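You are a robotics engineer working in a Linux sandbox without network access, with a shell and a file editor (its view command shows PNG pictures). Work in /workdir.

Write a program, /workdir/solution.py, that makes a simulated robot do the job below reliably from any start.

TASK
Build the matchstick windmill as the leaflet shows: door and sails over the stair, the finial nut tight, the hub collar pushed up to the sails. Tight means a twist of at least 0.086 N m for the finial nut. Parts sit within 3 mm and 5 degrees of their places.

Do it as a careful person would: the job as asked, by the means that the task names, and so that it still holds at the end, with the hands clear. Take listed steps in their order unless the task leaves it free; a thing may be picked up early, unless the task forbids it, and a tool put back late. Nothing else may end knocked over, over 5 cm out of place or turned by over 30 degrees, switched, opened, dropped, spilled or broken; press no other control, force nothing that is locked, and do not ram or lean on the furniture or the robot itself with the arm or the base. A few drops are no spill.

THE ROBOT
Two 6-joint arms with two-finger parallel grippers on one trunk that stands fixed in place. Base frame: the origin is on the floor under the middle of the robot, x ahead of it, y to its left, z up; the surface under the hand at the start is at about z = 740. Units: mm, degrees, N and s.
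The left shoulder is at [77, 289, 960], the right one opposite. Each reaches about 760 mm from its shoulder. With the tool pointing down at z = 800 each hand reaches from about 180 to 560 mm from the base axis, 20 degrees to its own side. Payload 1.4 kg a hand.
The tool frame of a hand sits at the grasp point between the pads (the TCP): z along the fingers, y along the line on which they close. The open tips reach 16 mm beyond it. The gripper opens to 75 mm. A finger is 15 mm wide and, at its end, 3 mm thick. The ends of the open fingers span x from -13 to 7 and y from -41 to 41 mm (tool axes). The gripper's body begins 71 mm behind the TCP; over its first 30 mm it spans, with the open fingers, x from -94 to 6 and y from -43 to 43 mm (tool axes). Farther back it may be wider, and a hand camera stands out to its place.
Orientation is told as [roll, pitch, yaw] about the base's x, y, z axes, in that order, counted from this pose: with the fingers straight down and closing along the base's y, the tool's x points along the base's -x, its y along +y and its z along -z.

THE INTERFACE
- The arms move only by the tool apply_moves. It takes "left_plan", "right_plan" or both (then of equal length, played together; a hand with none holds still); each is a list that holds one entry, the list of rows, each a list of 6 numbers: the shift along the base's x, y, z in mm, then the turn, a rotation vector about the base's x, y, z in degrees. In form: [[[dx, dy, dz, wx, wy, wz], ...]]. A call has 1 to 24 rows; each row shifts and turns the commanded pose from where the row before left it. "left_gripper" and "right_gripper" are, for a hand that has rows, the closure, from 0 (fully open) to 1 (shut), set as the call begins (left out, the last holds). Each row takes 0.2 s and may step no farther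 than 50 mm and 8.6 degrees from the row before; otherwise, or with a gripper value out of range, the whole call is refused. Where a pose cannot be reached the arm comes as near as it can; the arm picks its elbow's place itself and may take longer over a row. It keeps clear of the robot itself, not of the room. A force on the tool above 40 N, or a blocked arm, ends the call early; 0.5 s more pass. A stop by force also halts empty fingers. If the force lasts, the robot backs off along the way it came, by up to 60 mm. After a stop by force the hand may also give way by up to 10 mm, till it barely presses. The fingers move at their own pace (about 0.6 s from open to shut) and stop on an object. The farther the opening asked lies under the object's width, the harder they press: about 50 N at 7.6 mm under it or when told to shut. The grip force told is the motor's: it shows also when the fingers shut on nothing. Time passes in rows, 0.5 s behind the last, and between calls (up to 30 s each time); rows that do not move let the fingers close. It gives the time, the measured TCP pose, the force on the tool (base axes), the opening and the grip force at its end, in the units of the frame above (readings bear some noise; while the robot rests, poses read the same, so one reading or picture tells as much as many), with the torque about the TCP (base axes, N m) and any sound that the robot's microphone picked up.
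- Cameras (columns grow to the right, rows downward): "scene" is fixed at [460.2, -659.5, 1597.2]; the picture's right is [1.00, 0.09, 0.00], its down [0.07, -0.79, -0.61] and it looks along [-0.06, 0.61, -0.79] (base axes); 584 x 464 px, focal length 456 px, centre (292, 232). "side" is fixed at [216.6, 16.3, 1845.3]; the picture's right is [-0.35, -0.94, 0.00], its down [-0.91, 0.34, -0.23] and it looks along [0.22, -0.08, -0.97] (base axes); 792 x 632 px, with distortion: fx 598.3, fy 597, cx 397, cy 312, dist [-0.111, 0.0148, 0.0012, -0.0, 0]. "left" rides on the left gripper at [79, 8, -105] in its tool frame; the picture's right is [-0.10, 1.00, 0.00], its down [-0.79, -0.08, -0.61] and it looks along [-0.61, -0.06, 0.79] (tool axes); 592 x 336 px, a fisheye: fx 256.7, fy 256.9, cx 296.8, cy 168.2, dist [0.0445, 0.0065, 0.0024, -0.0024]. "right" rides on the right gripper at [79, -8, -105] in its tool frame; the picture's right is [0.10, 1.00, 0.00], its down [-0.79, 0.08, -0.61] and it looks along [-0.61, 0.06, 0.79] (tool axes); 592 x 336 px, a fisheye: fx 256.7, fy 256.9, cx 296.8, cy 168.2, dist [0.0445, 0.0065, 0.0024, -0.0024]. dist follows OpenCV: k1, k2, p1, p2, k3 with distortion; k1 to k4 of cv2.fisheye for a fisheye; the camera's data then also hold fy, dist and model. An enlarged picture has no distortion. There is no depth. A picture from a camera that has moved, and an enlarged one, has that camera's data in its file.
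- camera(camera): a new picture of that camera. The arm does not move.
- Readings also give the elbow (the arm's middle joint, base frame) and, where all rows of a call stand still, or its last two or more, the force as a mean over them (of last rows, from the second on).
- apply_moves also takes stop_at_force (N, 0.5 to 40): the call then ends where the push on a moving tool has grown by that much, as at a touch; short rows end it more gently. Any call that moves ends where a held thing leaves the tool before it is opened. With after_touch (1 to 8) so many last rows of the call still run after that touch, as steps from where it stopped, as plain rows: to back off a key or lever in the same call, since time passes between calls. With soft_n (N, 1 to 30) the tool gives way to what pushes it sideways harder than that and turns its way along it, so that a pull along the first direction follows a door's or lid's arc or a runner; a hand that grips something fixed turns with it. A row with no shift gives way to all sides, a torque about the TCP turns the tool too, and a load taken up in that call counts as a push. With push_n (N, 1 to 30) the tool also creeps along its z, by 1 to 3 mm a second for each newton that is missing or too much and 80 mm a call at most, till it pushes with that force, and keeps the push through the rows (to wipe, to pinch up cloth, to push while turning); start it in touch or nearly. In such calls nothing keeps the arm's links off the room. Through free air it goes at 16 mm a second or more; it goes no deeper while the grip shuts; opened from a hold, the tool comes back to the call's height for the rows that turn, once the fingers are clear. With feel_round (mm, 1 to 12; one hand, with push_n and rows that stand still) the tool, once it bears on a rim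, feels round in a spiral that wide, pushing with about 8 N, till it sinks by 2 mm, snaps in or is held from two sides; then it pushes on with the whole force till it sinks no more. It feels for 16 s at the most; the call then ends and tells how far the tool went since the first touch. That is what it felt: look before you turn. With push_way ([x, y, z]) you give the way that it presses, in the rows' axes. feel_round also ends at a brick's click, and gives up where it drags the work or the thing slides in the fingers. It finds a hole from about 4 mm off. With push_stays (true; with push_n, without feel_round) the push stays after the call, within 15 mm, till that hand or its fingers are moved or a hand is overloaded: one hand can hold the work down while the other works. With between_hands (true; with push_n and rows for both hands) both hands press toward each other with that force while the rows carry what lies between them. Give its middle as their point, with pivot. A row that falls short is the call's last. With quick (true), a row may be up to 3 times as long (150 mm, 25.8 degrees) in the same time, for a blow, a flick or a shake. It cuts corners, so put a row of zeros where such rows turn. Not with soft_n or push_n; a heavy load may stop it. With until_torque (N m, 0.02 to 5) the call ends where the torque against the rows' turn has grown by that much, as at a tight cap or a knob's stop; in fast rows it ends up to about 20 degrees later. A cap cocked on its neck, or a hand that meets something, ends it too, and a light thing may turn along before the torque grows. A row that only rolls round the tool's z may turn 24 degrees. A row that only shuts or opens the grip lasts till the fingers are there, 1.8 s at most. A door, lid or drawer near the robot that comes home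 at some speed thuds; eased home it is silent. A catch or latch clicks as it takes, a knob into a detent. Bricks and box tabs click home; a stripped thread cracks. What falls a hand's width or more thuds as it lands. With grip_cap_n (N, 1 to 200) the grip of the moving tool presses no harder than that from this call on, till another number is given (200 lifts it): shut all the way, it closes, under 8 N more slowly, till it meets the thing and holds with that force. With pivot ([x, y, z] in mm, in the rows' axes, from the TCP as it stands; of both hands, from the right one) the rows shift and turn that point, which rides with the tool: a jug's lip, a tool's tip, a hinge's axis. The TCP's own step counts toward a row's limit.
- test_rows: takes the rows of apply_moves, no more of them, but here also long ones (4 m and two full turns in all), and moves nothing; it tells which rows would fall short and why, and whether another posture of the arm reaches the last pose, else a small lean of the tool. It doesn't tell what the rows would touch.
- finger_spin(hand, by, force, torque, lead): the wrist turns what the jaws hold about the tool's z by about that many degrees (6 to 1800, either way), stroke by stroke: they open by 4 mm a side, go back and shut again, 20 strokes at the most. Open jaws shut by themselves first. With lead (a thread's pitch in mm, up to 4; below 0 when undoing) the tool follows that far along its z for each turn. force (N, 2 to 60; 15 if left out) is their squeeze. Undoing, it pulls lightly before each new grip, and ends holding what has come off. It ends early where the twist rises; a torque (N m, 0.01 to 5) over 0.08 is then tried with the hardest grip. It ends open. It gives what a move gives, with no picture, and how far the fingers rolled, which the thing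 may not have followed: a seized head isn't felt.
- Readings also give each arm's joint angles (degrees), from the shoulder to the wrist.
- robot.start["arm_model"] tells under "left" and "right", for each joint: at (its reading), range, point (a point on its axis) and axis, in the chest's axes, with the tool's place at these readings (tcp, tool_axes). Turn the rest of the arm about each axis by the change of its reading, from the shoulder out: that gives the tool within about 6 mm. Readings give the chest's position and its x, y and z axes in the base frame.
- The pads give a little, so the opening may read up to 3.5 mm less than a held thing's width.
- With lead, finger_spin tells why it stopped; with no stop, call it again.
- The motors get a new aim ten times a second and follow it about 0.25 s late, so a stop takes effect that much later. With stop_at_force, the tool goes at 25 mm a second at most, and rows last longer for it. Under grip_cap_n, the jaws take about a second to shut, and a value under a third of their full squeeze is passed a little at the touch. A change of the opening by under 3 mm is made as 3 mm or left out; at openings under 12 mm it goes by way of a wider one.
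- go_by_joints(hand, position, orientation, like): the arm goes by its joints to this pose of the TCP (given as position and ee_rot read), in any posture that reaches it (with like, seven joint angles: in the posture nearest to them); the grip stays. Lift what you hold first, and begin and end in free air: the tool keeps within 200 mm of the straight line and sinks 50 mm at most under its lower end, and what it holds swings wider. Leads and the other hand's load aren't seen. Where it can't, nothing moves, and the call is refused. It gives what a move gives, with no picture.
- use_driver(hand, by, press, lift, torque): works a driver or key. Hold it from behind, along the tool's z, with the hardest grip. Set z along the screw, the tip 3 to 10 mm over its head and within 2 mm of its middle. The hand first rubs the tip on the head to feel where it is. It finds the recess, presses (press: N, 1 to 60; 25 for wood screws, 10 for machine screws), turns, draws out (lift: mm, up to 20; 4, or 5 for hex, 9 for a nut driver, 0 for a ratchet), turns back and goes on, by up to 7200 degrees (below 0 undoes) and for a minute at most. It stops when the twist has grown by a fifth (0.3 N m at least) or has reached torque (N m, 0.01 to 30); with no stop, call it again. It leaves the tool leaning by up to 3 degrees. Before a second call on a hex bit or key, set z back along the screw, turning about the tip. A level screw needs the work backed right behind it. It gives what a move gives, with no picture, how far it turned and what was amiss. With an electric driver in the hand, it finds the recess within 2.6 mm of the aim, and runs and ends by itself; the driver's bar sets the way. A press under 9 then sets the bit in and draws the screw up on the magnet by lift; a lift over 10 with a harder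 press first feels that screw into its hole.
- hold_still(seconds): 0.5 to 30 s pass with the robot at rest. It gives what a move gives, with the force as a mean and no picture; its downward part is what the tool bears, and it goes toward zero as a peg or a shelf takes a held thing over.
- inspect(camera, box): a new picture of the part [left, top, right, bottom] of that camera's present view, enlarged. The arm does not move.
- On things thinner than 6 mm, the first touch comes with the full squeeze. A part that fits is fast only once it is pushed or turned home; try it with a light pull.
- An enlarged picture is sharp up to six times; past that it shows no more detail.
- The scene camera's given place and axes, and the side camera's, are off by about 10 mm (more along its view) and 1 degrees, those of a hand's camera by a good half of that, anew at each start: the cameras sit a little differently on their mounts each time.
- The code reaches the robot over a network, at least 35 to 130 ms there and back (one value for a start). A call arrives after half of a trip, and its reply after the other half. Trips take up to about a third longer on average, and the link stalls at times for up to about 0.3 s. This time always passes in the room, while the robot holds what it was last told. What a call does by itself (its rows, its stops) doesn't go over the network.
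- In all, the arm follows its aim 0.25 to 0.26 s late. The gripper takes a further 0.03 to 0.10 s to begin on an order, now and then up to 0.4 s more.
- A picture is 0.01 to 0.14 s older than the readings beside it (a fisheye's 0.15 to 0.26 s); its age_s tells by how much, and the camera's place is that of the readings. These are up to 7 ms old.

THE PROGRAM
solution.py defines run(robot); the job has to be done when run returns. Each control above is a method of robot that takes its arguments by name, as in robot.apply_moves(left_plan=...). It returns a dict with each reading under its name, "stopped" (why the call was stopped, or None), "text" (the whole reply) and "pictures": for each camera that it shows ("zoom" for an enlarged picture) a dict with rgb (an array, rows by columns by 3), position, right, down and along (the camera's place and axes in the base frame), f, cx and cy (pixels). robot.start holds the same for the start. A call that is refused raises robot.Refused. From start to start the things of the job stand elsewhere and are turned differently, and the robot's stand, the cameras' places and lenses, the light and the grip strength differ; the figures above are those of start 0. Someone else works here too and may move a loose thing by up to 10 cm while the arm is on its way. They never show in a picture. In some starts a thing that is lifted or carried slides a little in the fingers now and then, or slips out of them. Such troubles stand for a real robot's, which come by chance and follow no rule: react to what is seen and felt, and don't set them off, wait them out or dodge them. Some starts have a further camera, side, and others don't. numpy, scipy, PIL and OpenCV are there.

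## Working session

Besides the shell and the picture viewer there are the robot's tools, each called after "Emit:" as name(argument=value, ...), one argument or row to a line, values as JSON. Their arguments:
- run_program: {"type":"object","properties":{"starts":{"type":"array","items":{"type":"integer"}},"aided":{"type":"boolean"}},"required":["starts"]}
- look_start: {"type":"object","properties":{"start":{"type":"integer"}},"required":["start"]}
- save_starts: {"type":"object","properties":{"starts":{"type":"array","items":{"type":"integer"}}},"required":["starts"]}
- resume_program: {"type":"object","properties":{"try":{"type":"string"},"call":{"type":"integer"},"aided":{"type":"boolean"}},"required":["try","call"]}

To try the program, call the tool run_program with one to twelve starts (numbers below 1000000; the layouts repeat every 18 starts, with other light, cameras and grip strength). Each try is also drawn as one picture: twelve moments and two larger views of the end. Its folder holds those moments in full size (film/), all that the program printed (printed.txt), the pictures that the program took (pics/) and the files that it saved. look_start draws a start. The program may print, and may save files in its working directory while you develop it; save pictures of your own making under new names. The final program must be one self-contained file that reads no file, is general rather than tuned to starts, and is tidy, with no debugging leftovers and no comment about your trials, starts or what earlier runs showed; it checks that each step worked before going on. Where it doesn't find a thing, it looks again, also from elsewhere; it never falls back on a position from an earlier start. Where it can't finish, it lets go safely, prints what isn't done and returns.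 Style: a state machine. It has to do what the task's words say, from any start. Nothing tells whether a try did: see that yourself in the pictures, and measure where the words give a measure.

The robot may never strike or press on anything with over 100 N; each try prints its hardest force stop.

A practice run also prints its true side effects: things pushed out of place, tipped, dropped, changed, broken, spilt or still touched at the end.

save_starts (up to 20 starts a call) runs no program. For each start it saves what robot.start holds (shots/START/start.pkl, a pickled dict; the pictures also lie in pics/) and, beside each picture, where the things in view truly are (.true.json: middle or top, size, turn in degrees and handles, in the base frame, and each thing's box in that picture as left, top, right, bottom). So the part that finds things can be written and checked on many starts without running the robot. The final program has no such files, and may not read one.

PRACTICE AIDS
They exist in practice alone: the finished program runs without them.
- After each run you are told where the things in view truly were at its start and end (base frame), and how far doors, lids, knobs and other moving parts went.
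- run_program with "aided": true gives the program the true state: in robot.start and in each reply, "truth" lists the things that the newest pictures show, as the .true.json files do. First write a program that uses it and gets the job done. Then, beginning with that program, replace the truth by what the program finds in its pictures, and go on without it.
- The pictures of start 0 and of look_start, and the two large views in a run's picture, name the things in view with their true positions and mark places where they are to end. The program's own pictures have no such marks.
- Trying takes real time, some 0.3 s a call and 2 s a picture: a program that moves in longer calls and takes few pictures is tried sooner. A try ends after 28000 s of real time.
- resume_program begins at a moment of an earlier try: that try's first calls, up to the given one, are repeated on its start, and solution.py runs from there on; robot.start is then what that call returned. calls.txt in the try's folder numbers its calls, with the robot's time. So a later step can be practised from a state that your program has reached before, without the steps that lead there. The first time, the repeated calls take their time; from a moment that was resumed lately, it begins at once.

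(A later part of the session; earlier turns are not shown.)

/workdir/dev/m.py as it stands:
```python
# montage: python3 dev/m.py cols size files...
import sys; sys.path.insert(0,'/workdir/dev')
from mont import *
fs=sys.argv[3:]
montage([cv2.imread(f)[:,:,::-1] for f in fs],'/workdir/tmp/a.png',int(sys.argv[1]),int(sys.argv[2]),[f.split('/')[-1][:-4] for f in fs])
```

```bash
cd /workdir && export OMP_NUM_THREADS=1 OPENBLAS_NUM_THREADS=1 && tail -12 runs/043_start45/log.txt | cut -c1-170; cd runs/043_start45/o; python3 /workdir/dev/m.py 3 480 0803_conf* 0820_conf* 0825_load* 0854_load* $(ls 0861_joint0* | tail -1) $(ls 0861_joint1* | tail -1) ; ls /workdir/tmp/a.png; cd /workdir; sed -n 1,200p src/k_find.py
```

```text
856 == present hub collar 477s
861  joint own [-0.0 -0.2 -0.6|-0.1 0.2 -0.0] 0.29 par [0.1 -0.3 0.2|0.0 -0.1 -0.4] 0.96 hand [0.4 0.2 -0.1|-0.1 0.1 0.1] 0.57 0.9 0.0 0.0 0.9 0.8 0.6
861  joint own [-0.1 -0.3 -0.5|-0.0 0.2 -0.0] 0.29 par [0.1 -0.4 0.3|0.0 -0.2 -0.5] 0.96 hand [0.4 0.2 -0.0|-0.1 0.1 0.1] 0.56 0.9 0.0 0.0 0.9 0.8 0.6
861  load [-3.2 -0.2 -0.1|-0.1 0.6 -1.4] s0.65 c1.2 n1 cam 0.00/0 0.87/351
861  joint own [-0.1 0.0 -0.2|-0.1 -0.1 -0.1] 0.58 par [0.2 -0.0 0.1|0.0 -0.0 -0.3] 0.96 hand [0.5 0.5 -0.2|-0.1 0.2 0.1] 0.58 0.9 0.0 0.0 0.9 0.8 0.6
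861   rel [-15.5 -1.3 -2.3|-0.2 3.4 0.3]
861 == plan hub collar 493s
861  plan L cost 14.0 w 22 open None 38 lean 64 q [ 46.  22. 112.  16. 150.  -2.]
861 == present hub collar 493s
862   <apply_moves> left hand out of reach, approached as far as the arm can: row 21 (row 21: the arm would meet the other arm; short by 7.0 mm and 4.0 degrees)
863 !! the left arm fell short run<follow<travel<present<present
863 == recover hub collar 501s
/workdir/tmp/a.png
from j_plan import *

# ----------------------------------------------------------------------------
# Finding loose parts: guess poses from the colours, then fit them to the edges
# ----------------------------------------------------------------------------

LEVEL = spread([3, 3, 0.3], [0.3, 0.3, 6])
LEANING = spread(3, 8)
# The middles of the patches, on a hand's own side of the board, in which it looks the table over.
PATCHES = [(110, 85), (-110, 85), (-110, 255), (110, 255), (110, 425), (-110, 425)]


class Missing(Trouble):
    """A part is not where it was thought to be."""

    def __init__(self, part):
        super().__init__(f"the {part.name} is not where it was")
        part.forget()


class Unseen(Trouble):
    """The pictures do not show a part well enough."""


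class Evidence:
    """For each pixel of a view, how much likelier it shows each material than the empty table."""

    def __init__(self, view, board, known, backdrop):
        self.view = view
        rgb = view.plain(view.target)
        costs = costs_of(cv2.GaussianBlur(rgb, (0, 0), 1.0)[::2, ::2])
        empty = np.minimum(costs[..., [MAT, TABLE, BLACK]].min(2), 3)
        uv = 2.0 * np.stack(np.indices(empty.shape)[::-1], -1).reshape(-1, 2)
        rim = (view.cast(uv, [board])[1] == RIM).reshape(empty.shape).astype(np.uint8)
        rim = cv2.dilate(rim, np.ones((3, 3))) > 0
        empty[rim] = np.minimum(empty[rim], costs[rim][:, [RIM, BEECH, WOOD]].min(1))
        self.odds = np.clip(empty[..., None] - costs[..., :BEECH], -2.5, 2.5).astype(np.float16)
        self.odds[..., STEEL:] = np.maximum(self.odds[..., STEEL:], -1) + 0.3
        least = costs[..., :STEEL].min(2, keepdims=True)
        self.colours = ((costs[..., :STEEL] < least + 0.5) & (least < empty[..., None] - 1)
                        & ~view.covered(backdrop)[::2, ::2, None])
        self.free = np.ones(empty.shape, bool)
        self.cover(view.screens + list(known))

    def cover(self, bodies):
        mask = cv2.dilate(self.view.covered(bodies).astype(np.uint8), np.ones((7, 7)))
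        self.free = self.free & (mask[::2, ::2] == 0)

    def look_up(self, uv, materials):
        """The odds of materials at pixels, and whether the pixels tell anything."""
        u, v = np.moveaxis(np.clip(uv / 2 + 0.5, 0, np.array(self.free.shape[::-1]) - 1).astype(int), -1, 0)
        return self.odds[v, u, materials], self.view.shows(uv, 0) & self.free[v, u]

    def nearness(self, depth):
        """How much larger an area at some depth shows than at the view's target."""
        return np.clip(self.view.local(self.view.target)[2] / depth, 0.7, 1.4) ** 2

    def weigh(self, skin, poses):
        """For a stack of poses, roughly: the odds summed over the part's area, and the share of it in view."""
        view, out = self.view, np.zeros((2, len(poses)))
        near = np.flatnonzero(view.shows(view.project(poses[:, :3, 3]), -90) & (view.local(poses[:, :3, 3])[:, 2] > 30))
        if len(near):
            local = (inv(view.pose) @ poses[near]).astype(np.float32)
            ways = ((local[:, None, :3, 3] @ local[:, :3, :3])[:, 0] @ skin.WAYS.T).argmax(1)
            points = apply(local, skin.points[ways])
            odds, seen = self.look_up(points[..., :2] / points[..., 2:] * view.f + view.middle, skin.materials[ways])
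            areas = skin.areas[ways] * self.nearness(points[..., 2].mean(1))
            out[:, near] = (seen * odds).mean(1, dtype=float) * areas, seen.mean(1)
        return out

    def weigh_closely(self, body):
        """The odds summed over the area that a body covers, and that area, in square mm."""
        view, step = self.view, max(0.6, body.shape.radius / 50)
        scale = view.f / max(view.local(body.centre)[2], 30)
        corners = np.clip(view.project(apply(body.pose, body.shape.corners)), 0, view.size)
        uv = np.stack(np.meshgrid(*(np.arange(low, high, step * scale) for low, high in
                                    zip(corners.min(0), corners.max(0)))), -1).reshape(-1, 2)
        materials = view.cast(uv, [body])[1]
        odds, seen = self.look_up(uv[materials != OTHER], materials[materials != OTHER])
        return np.array([odds[seen].sum(dtype=float), seen.sum()]) * step ** 2 * self.nearness(view.f / scale)


class Sighting:
    """A part fitted to some views, and how well the colours and the edges bear that out."""

    def __init__(self, part, at, doubt, evidence, others, reach, start=None):
        fit = fit_shape(part.shape, at, doubt, [e.view for e in evidence], others, reach, start)
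        odds, area = sum(e.weigh_closely(Body(part.shape, fit.pose)) for e in evidence)
        self.pose, self.doubt, self.share = fit.pose, fit.doubt, fit.share
        self.evidence, self.colour = [copy.copy(e) for e in evidence], odds / (area + 1)
        self.merit = odds / 100 + 0.1 * fit.count * (2 - 1 / max(fit.share, 0.05))
        self.good = self.share > 0.45 and self.colour > 0.2 and fit.count > 12
        self.sharp = self.share > 0.58 and self.colour > -0.8 and fit.count > 30
        self.lead = np.inf

    def sights(self):
        return np.array([unit(self.pose[:3, 3] - e.view.pose[:3, 3]) for e in self.evidence])


class Finder:
    """Finds where the loose parts lie."""

    def __init__(self, scene):
        self.scene, self.random = scene, np.random.default_rng(0)

    def evidence(self, view, part=None):
        scene = self.scene
        known = scene.bodies([scene.board, part]) + scene.presumed([part])
        return Evidence(view, scene.board, known, [scene.surroundings])

    def floor(self, points):
        """The height of the table, the board or the ground under some points."""
        local = points[..., :2] - self.scene.board.pose[:2, 3]
        on_board = (np.abs(local) < BOARD_SIZE / 2).all(-1)
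        on_ground = (np.abs(local - GROUND_ON_BOARD[:2, 3]) < GROUND_SIZE[:2] / 2 + 4).all(-1)
        return MAT_HEIGHT + BOARD_THICKNESS * (on_board - 1.0) + GROUND_SIZE[2] * on_ground

    def settle(self, part, poses):
        """Lets poses down onto what lies under them, and tells where that is flat; there the part lies level."""
        outline = np.vstack([part.shape.corners, part.skin.samples[:60]])
        flat = np.ptp(self.floor(apply(poses, outline)), axis=1) == 0
        up = (poses[:, :3, :3] @ part.ups[(poses[:, 2, :3] @ part.ups.T).argmax(1)][..., None])[..., 0]
        tilt = np.arccos(np.clip(up[:, 2], -1, 1))
        poses = part.turned(poses, unit(np.cross(up, Z)) * (tilt * (flat | (tilt < 4 * DEG)))[:, None])
        points = apply(poses, outline)
        poses[:, 2, 3] += (self.floor(points) - points[..., 2]).max(1)
        return poses, flat

    def traces(self, part, evidence):
        """The lines of sight, as eyes and rays, to pixels of the part's most telling colour."""
        eyes, rays, board = [], [], self.scene.board.pose[:3, 3]
        for e in evidence:
            mask = e.free & e.colours[..., part.colour]
            uv = 2.0 * np.argwhere(cv2.erode(mask.astype(np.uint8), np.ones((2, 2))))[:, ::-1]
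            uv = uv[(np.abs(e.view.on_plane(uv, MAT_HEIGHT) - board)[:, :2] < BOARD_SIZE / 2 + [130, 200]).all(1)]
            rays.append(e.view.rays(uv))
            eyes.append(np.tile(e.view.pose[:3, 3], (len(uv), 1)))
        return np.vstack(eyes), np.vstack(rays)

    def guesses(self, part, eyes, rays):
        """For each line of sight, a chance pose in which it would meet that colour on the part."""
        random, count, board = self.random, len(rays), self.scene.board.pose[:3, 3]
        spots = meet_level(eyes, rays, MAT_HEIGHT + 10)
        rests = np.array([rest for rest, _ in part.rests])
        rests = rests[np.maximum(random.integers(-len(rests) // 3, len(rests), count), 0)]
        poses = pose(turn(Z, random.uniform(0, 2 * np.pi, count)), spots) @ rests
        beyond = np.abs(spots - board)[:, :2] - BOARD_SIZE / 2
        outward = np.eye(3)[beyond.argmax(1)] * np.sign(spots - board)
        tilt = random.uniform(-25, 40, count).clip(0) * DEG * (np.abs(beyond.max(1)) < part.shape.radius + 10)
        poses = part.turned(poses, np.cross(Z, outward) * tilt[:, None])
        own = random.choice(part.skin.samples[part.skin.sample_materials == part.colour], count)
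        for _ in range(2):
            points = apply(self.settle(part, poses)[0], own[:, None])[:, 0]
            poses[:, :3, 3] += meet_level(eyes, rays, points[:, 2:]) - points
        return self.settle(part, poses)[0]

    def scores(self, part, evidence, poses):
        odds, shown = sum(e.weigh(part.skin, poses) for e in evidence)
        inside = self.scene.surroundings.shape.distance(poses[:, :3, 3] - self.scene.board.pose[:3, 3]) < -8
        return np.where(inside, -np.inf, odds / np.maximum(shown, 1))

    def likeliest(self, part, evidence, poses):
        """Improves guesses by the colours alone, and gives the best few that are turned unlike."""
        for width in (1, 0.7, 0.5, 0.35, 0.25, 0.15, 0):
            scores, best = self.scores(part, evidence, poses), []
            for k in np.argsort(-scores)[:300]:
                if len(best) < 7 and all(part.apart(poses[k], poses[b])[1] > 30 for b in best):
                    best.append(k)
            if width:
                steps = self.random.normal(size=(len(best) * 40, 6)) * width
                steps *= self.random.uniform(0.2, 1.2, (len(steps), 1))
                steps *= np.r_[[0.2 * part.shape.radius] * 3, 10 * DEG, 10 * DEG, 20 * DEG]
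                tries = shift(steps[:, :3]) @ part.turned(np.repeat(poses[best], 40, 0), steps[:, 3:])
                poses = np.vstack([poses[best], self.settle(part, tries)[0]])
        return [poses[k] for k in best if scores[k] > 0.7 * scores[best[0]] > 0][:4]

    def shown(self, part, at, evidence):
        return np.array([e.weigh(part.skin, at[None])[1, 0] for e in evidence])

    def showing(self, part, at, evidence):
        """The few views that show most of a part at a pose."""
        shown = self.shown(part, at, evidence)
        return [evidence[k] for k in np.argsort(-shown)[:5] if shown[k] > 0.3]

    def sight_resting(self, part, at, evidence):
        poses, flat = self.settle(part, at[None])
        return Sighting(part, poses[0], LEVEL if flat[0] else LEANING, evidence, self.scene.bodies([part]), 4)

    def best_of(self, part, sightings):
        """The best of some sightings, with its lead over those that are turned otherwise."""
        best = max(sightings, key=lambda s: s.merit)
        best.lead = min([best.merit - s.merit for s in sightings if part.apart(s.pose, best.pose)[1] > 20], default=np.inf)
        return best

    def rivals(self, part, sighting):
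        """The sightings of the ways to lie that look much like this one."""
        poses = [sighting.pose @ turned for turned in part.lookalikes]
        lying = min((part.ups @ sighting.pose[2, :3]).max(), 0.97) - 0.02
        return [self.sight_resting(part, at, sighting.evidence) for at in poses if (part.ups @ at[2, :3]).max() > lying]
[ WARN:0@0.014] global loadsave.cpp:275 findDecoder imread_('0861_joint0_hub'): can't open/read file: check file path/integrity
Traceback (most recent call last):
  File "/workdir/dev/m.py", line 5, in <module>
    montage([cv2.imread(f)[:,:,::-1] for f in fs],'/workdir/tmp/a.png',int(sys.argv[1]),int(sys.argv[2]),[f.split('/')[-1][:-4] for f in fs])
             ~~~~~~~~~~~~~^^^^^^^^^^
TypeError: 'NoneType' object is not subscriptable
```

View /workdir/tmp/a.png

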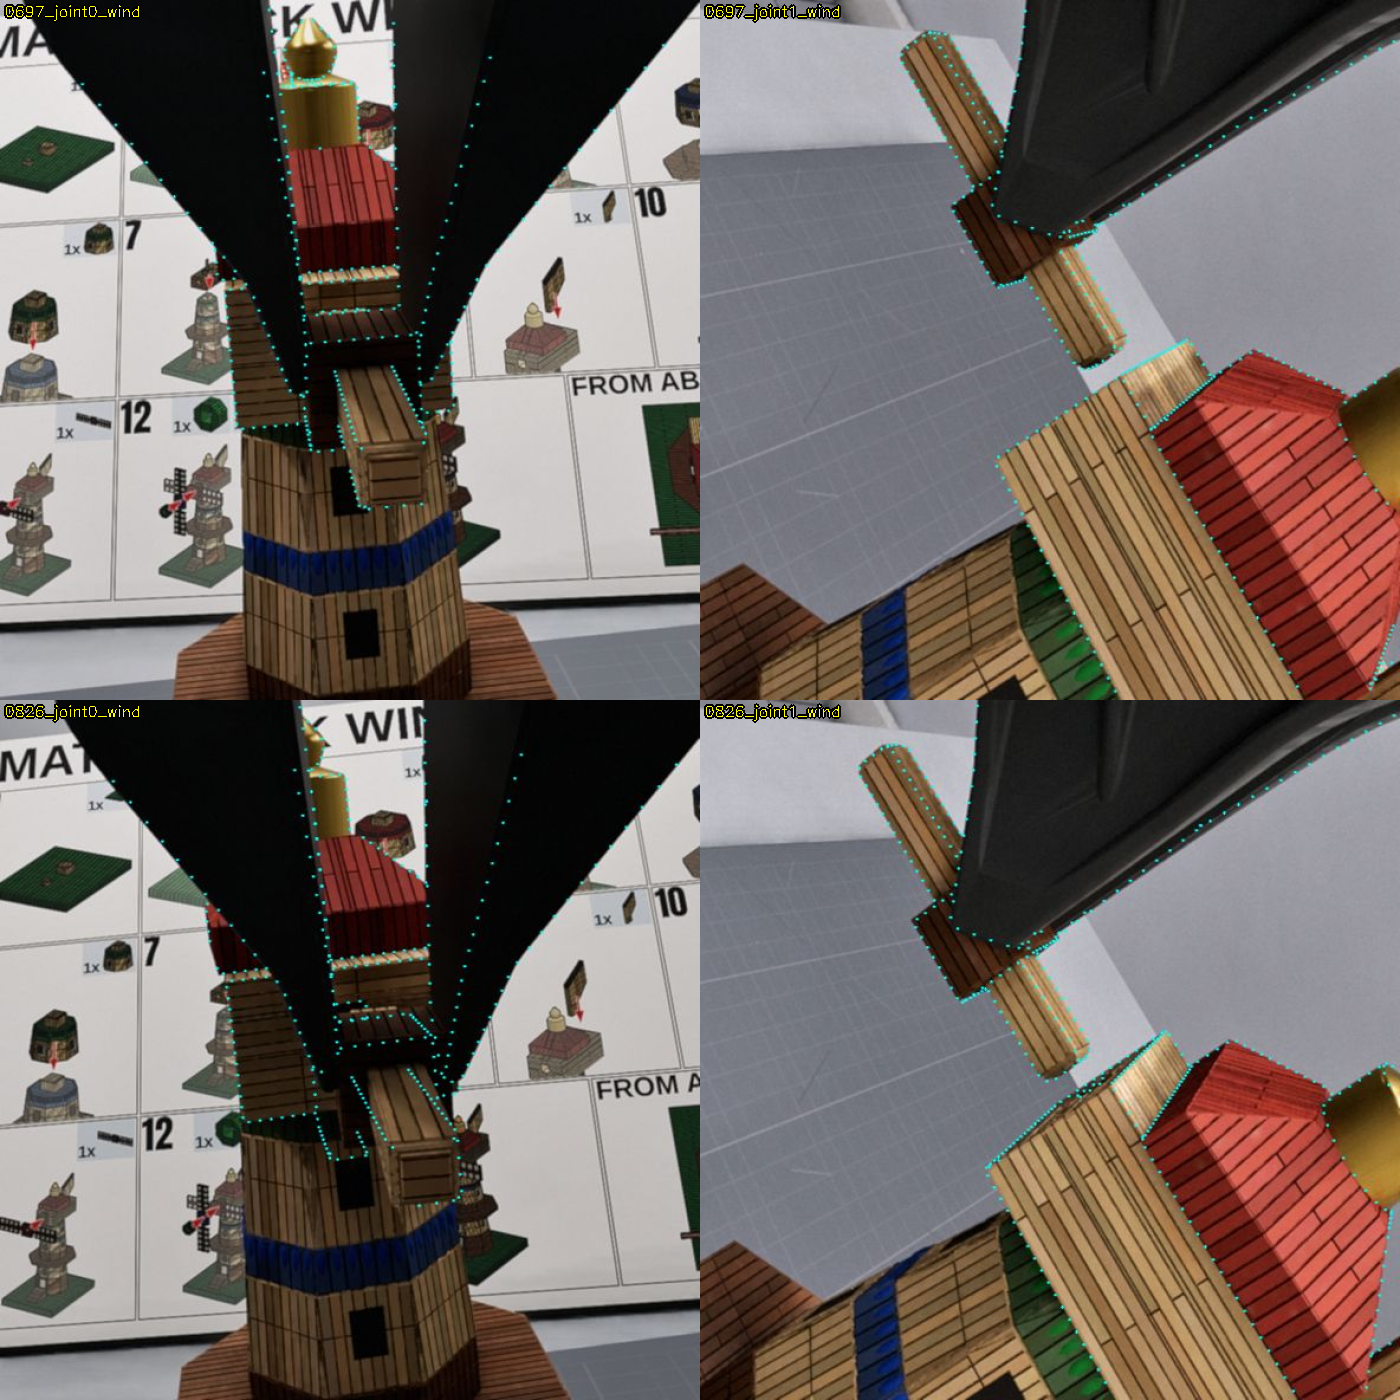

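```bash
cd /workdir; wc -l src/*.py; ls runs/043_start45/o | tail -60
```

```text
   121 src/a_geometry.py
   176 src/b_arm.py
   137 src/c_shapes.py
   116 src/d_kit.py
   372 src/e_vision.py
   102 src/f_space.py
   240 src/g_hand.py
   400 src/h_scene.py
   271 src/i_parts.py
   236 src/j_plan.py
   375 src/k_find.py
   327 src/l_work.py
   178 src/m_screw.py
   227 src/n_job.py
  3278 total
0708_load0_red .jpg
0713_joint0_red .jpg
0713_joint1_red .jpg
0713_load0_red .jpg
0713_load1_red .jpg
0716_joint0_red .jpg
0716_joint1_red .jpg
0725_joint0_red .jpg
0725_joint1_red .jpg
0728_joint0_red .jpg
0728_joint1_red .jpg
0731_joint0_red .jpg
0731_joint1_red .jpg
0734_joint0_red .jpg
0734_joint1_red .jpg
0738_joint0_red .jpg
0738_joint1_red .jpg
0741_seen_blue.jpg
0743_seen_blue.jpg
0748_confirm_blue.jpg
0752_load0_blue.jpg
0757_joint0_blue.jpg
0757_joint1_blue.jpg
0757_load0_blue.jpg
0757_load1_blue.jpg
0760_joint0_blue.jpg
0760_joint1_blue.jpg
0763_joint0_blue.jpg
0763_joint1_blue.jpg
0766_joint0_blue.jpg
0766_joint1_blue.jpg
0769_joint0_blue.jpg
0769_joint1_blue.jpg
0773_joint0_blue.jpg
0773_joint1_blue.jpg
0778_confirm_hub .jpg
0782_seen_hub .jpg
0786_seen_hub .jpg
0792_confirm_hub .jpg
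0796_load0_hub .jpg
0798_load0_hub .jpg
0803_confirm_hub .jpg
0803_seen_hub .jpg
0809_seen_hub .jpg
0814_seen_hub .jpg
0820_confirm_hub .jpg
0825_load0_hub .jpg
0829_load0_hub .jpg
0837_joint0_hub .jpg
0837_joint1_hub .jpg
0837_load0_hub .jpg
0837_load1_hub .jpg
0840_load0_hub .jpg
0845_confirm_hub .jpg
0850_confirm_hub .jpg
0854_load0_hub .jpg
0861_joint0_hub .jpg
0861_joint1_hub .jpg
0861_load0_hub .jpg
0861_load1_hub .jpg
```

```bash
cd /workdir; cat src/n_job.py
```

```text
from m_screw import *

# ----------------------------------------------------------------------------
# The job, as a state machine: each state does one step and gives the next state
# ----------------------------------------------------------------------------

SETBACKS_ALLOWED = 10   # for each part


class Job:
    def __init__(self, robot):
        self.scene = Scene(robot)
        self.parts = self.scene.parts = make_parts(self.scene.ground)
        self.finder = Finder(self.scene)
        self.worker = Screwer(self.scene, self.finder)
        named = {part.name: part for part in self.parts}
        self.roof, self.nut, self.collar = named["roof"], named["finial nut"], named["hub collar"]
        self.tower = self.parts[self.parts.index(named["door tier"]):self.parts.index(self.roof)]
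        self.part, self.move = None, None
        self.done, self.setbacks, self.twists = set(), collections.Counter(), 0

    def run(self, state=None):
        state = state or self.choose
        while state:
            note('state', self, state)  #dev
            try:
                state = state()
            except (Trouble, self.scene.robot.Refused) as trouble:
                print(f"setback: {trouble}")
                note('trouble', trouble)  #dev
                self.setbacks[self.part] += 1
                if state == self.give_up:
                    break
                state = self.recover if self.setbacks[self.part] <= SETBACKS_ALLOWED else self.give_up
        self.report()

    def choose(self):
        """Picks the first step that is not done."""
        if any(hand.load for hand in self.scene.hands):
            return self.plan
        if "calibrate" not in self.done:
            return self.calibrate
        if "survey" not in self.done:
            return self.survey
        for self.part in self.parts:
            if not self.part.built:
                return self.locate
            if self.part is self.nut and "tighten" not in self.done:
                return self.tighten
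            if self.part is self.nut and "straighten" not in self.done:
                return self.review
        return self.finish if "inspect" in self.done else self.inspect

    def calibrate(self):
        for hand in self.scene.hands:
            if len(hand.model.sightings) < 3:
                self.scene.calibrate(hand)
            self.scene.park(hand)
        self.done.add("calibrate")
        return self.choose

    def survey(self):
        for swing in (0, 40 * DEG):
            if any(part.pose is None and part.holder is None for part in self.parts):
                self.finder.survey(swing)
        self.scene.keep_out = [self.scene.surroundings]
        self.done.add("survey")
        return self.choose

    def locate(self):
        """Finds the next part: on its seat, if it may have got there, or else on the table."""
        part = self.part
        if part.handled and (part.pose is None or part.is_at_seat(part.pose)):
            self.worker.face_seat(part)
            if self.worker.check_seat(part, self.scene.hands[0]) is None:
                part.forget()
            elif part.is_seated():
                return self.accept
            elif part.is_caught():
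                return self.nudge if part.level else self.press_home
        if part.pose is None:
            self.finder.search(part)
        self.finder.examine(part)
        return self.make_room

    def make_room(self):
        """Turns to a neighbour first, if that is in the way."""
        self.part = Planner(self.scene, self.part).hindrance() or self.part
        self.finder.examine(self.part)
        return self.plan

    def plan(self):
        """Plans the next carry: toward the seat, or aside for a part whose turn has not come."""
        planner = Planner(self.scene, self.part)
        self.move = planner.to_seat() if self.part is self.scene.next_part() else planner.to_mat()
        note('plan', planner, self.move)  #dev
        if not self.move.hand.load:
            return self.take
        return self.present if self.move.final else self.set_down

    def take(self):
        self.worker.take(self.part, self.move)
        return self.plan

    def set_down(self):
        self.worker.set_down(self.move)
        return self.choose

    def present(self):
        hand = self.move.hand
        meant = self.worker.present(self.move)
        mm, degrees = self.part.apart(meant, hand.load.pose)
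        return self.join if mm < 3 and degrees < 8 else self.plan

    def join(self):
        hand, worker = self.move.hand, self.worker
        push = worker.start_thread if self.part is self.nut else worker.slide_on if self.part.level else worker.press_down
        if not any(worker.enter(hand, 0.4 * (attempt > 2)) and push(hand) for attempt in range(8)):
            raise Trouble(f"the {self.part.name} does not go on")
        return self.let_go

    def let_go(self):
        part, hand = self.part, self.move.hand
        self.worker.let_go(hand, self.move.leave_opening)
        self.worker.check_seat(part, hand)
        if part.level and part.is_caught() and (part is self.collar or not part.is_seated()):
            return self.nudge
        return self.accept

    def accept(self):
        if not self.part.is_seated():
            raise Trouble(f"the {self.part.name} is not seen on its seat")
        self.part.built = True
        return self.choose

    def press_home(self):
        """Grips an upright part again that has stayed short of its seat, and presses it down."""
        part = self.part
        self.move = Planner(self.scene, part).in_place([part.goal() @ inv(part.pose)])
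        self.worker.come_to_seat(part, self.move)
        self.worker.grip(part, self.move, part.pose @ self.move.grasp.tool)
        self.worker.press_down(self.move.hand)
        return self.let_go

    def nudge(self):
        """Pushes a level part home that is already on its guide."""
        part = self.part
        motions = [part.goal(share * part.miss(part.pose)[0] - PUSH_GAP) @ inv(part.pose) for share in (0.5, 0)]
        self.move = Planner(self.scene, part, grasps=part.pushes()).in_place(motions)
        self.worker.come_to_seat(part, self.move)
        self.worker.nudge(part, self.move)
        return self.accept

    def tighten(self):
        self.worker.screw_down(self.nut)
        self.done.add("tighten")
        return self.choose

    def review(self):
        """Looks the mill over; notes the parts that have come off it, and whether the tower is twisted."""
        self.worker.face_mill()
        missing = self.worker.survey_mill(self.scene.hands)
        for part in reversed(missing):
            if not any(other.built and other.parent is part for other in self.parts):
                part.forget()
        if not self.nut.built:
            self.done -= {"tighten", "straighten"}
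        if "tighten" in self.done and not missing and self.twists < 5 and self.worker.next_twist(self.tower, 1.5):
            return self.straighten
        self.done |= {"straighten"} if "tighten" in self.done else set()
        return self.choose

    def straighten(self):
        self.twists += 1
        self.worker.straighten(self.tower, self.roof)
        return self.review

    def inspect(self):
        """Looks the finished mill over, and checks once more that the collar is up to the sails."""
        if self.review() == self.straighten:
            return self.straighten
        if all(part.built for part in self.parts):
            collar = self.collar
            self.worker.face_seat(collar)
            collar.built = self.worker.check_seat(collar, self.scene.hands[0]) is not None and collar.is_seated()
            if not collar.built:
                raise Trouble("the hub collar is not seen up against the sails")
            self.done.add("inspect")
        return self.choose

    def recover(self):
        """Gets the hands clear after a setback; if they keep coming, frees the hands and looks the mill over."""
        scene = self.scene
        if self.move:
            self.move.part.shunned.append((self.move.hand, self.move.grasp))
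            self.move = None
        for hand in sorted(scene.hands, key=lambda hand: hand.load is not None):
            self.worker.get_clear(hand)
        holder = next((hand for hand in scene.hands if hand.load), None)
        if holder:
            with contextlib.suppress(NoWay):
                scene.park(scene.other(holder))
        if self.setbacks[self.part] % 3 or not self.parts[0].built:
            return self.choose
        if holder:
            self.worker.set_down(Planner(scene, holder.load.part).to_mat())
        return self.review

    def give_up(self):
        for hand in self.scene.hands:
            self.worker.get_clear(hand)
            if hand.load:
                self.worker.set_down(Planner(self.scene, hand.load.part).to_mat())
        return self.finish

    def finish(self):
        for hand in self.scene.hands:
            self.scene.park(hand)

    def report(self):
        undone = [f"the {part.name} is not on" for part in self.parts if not part.built]
        undone += ["the finial nut is not tight"] * ("tighten" not in self.done)
        print("not done: " + "; ".join(undone) if undone else "the windmill is built")


def run(robot):
    Job(robot).run()
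```

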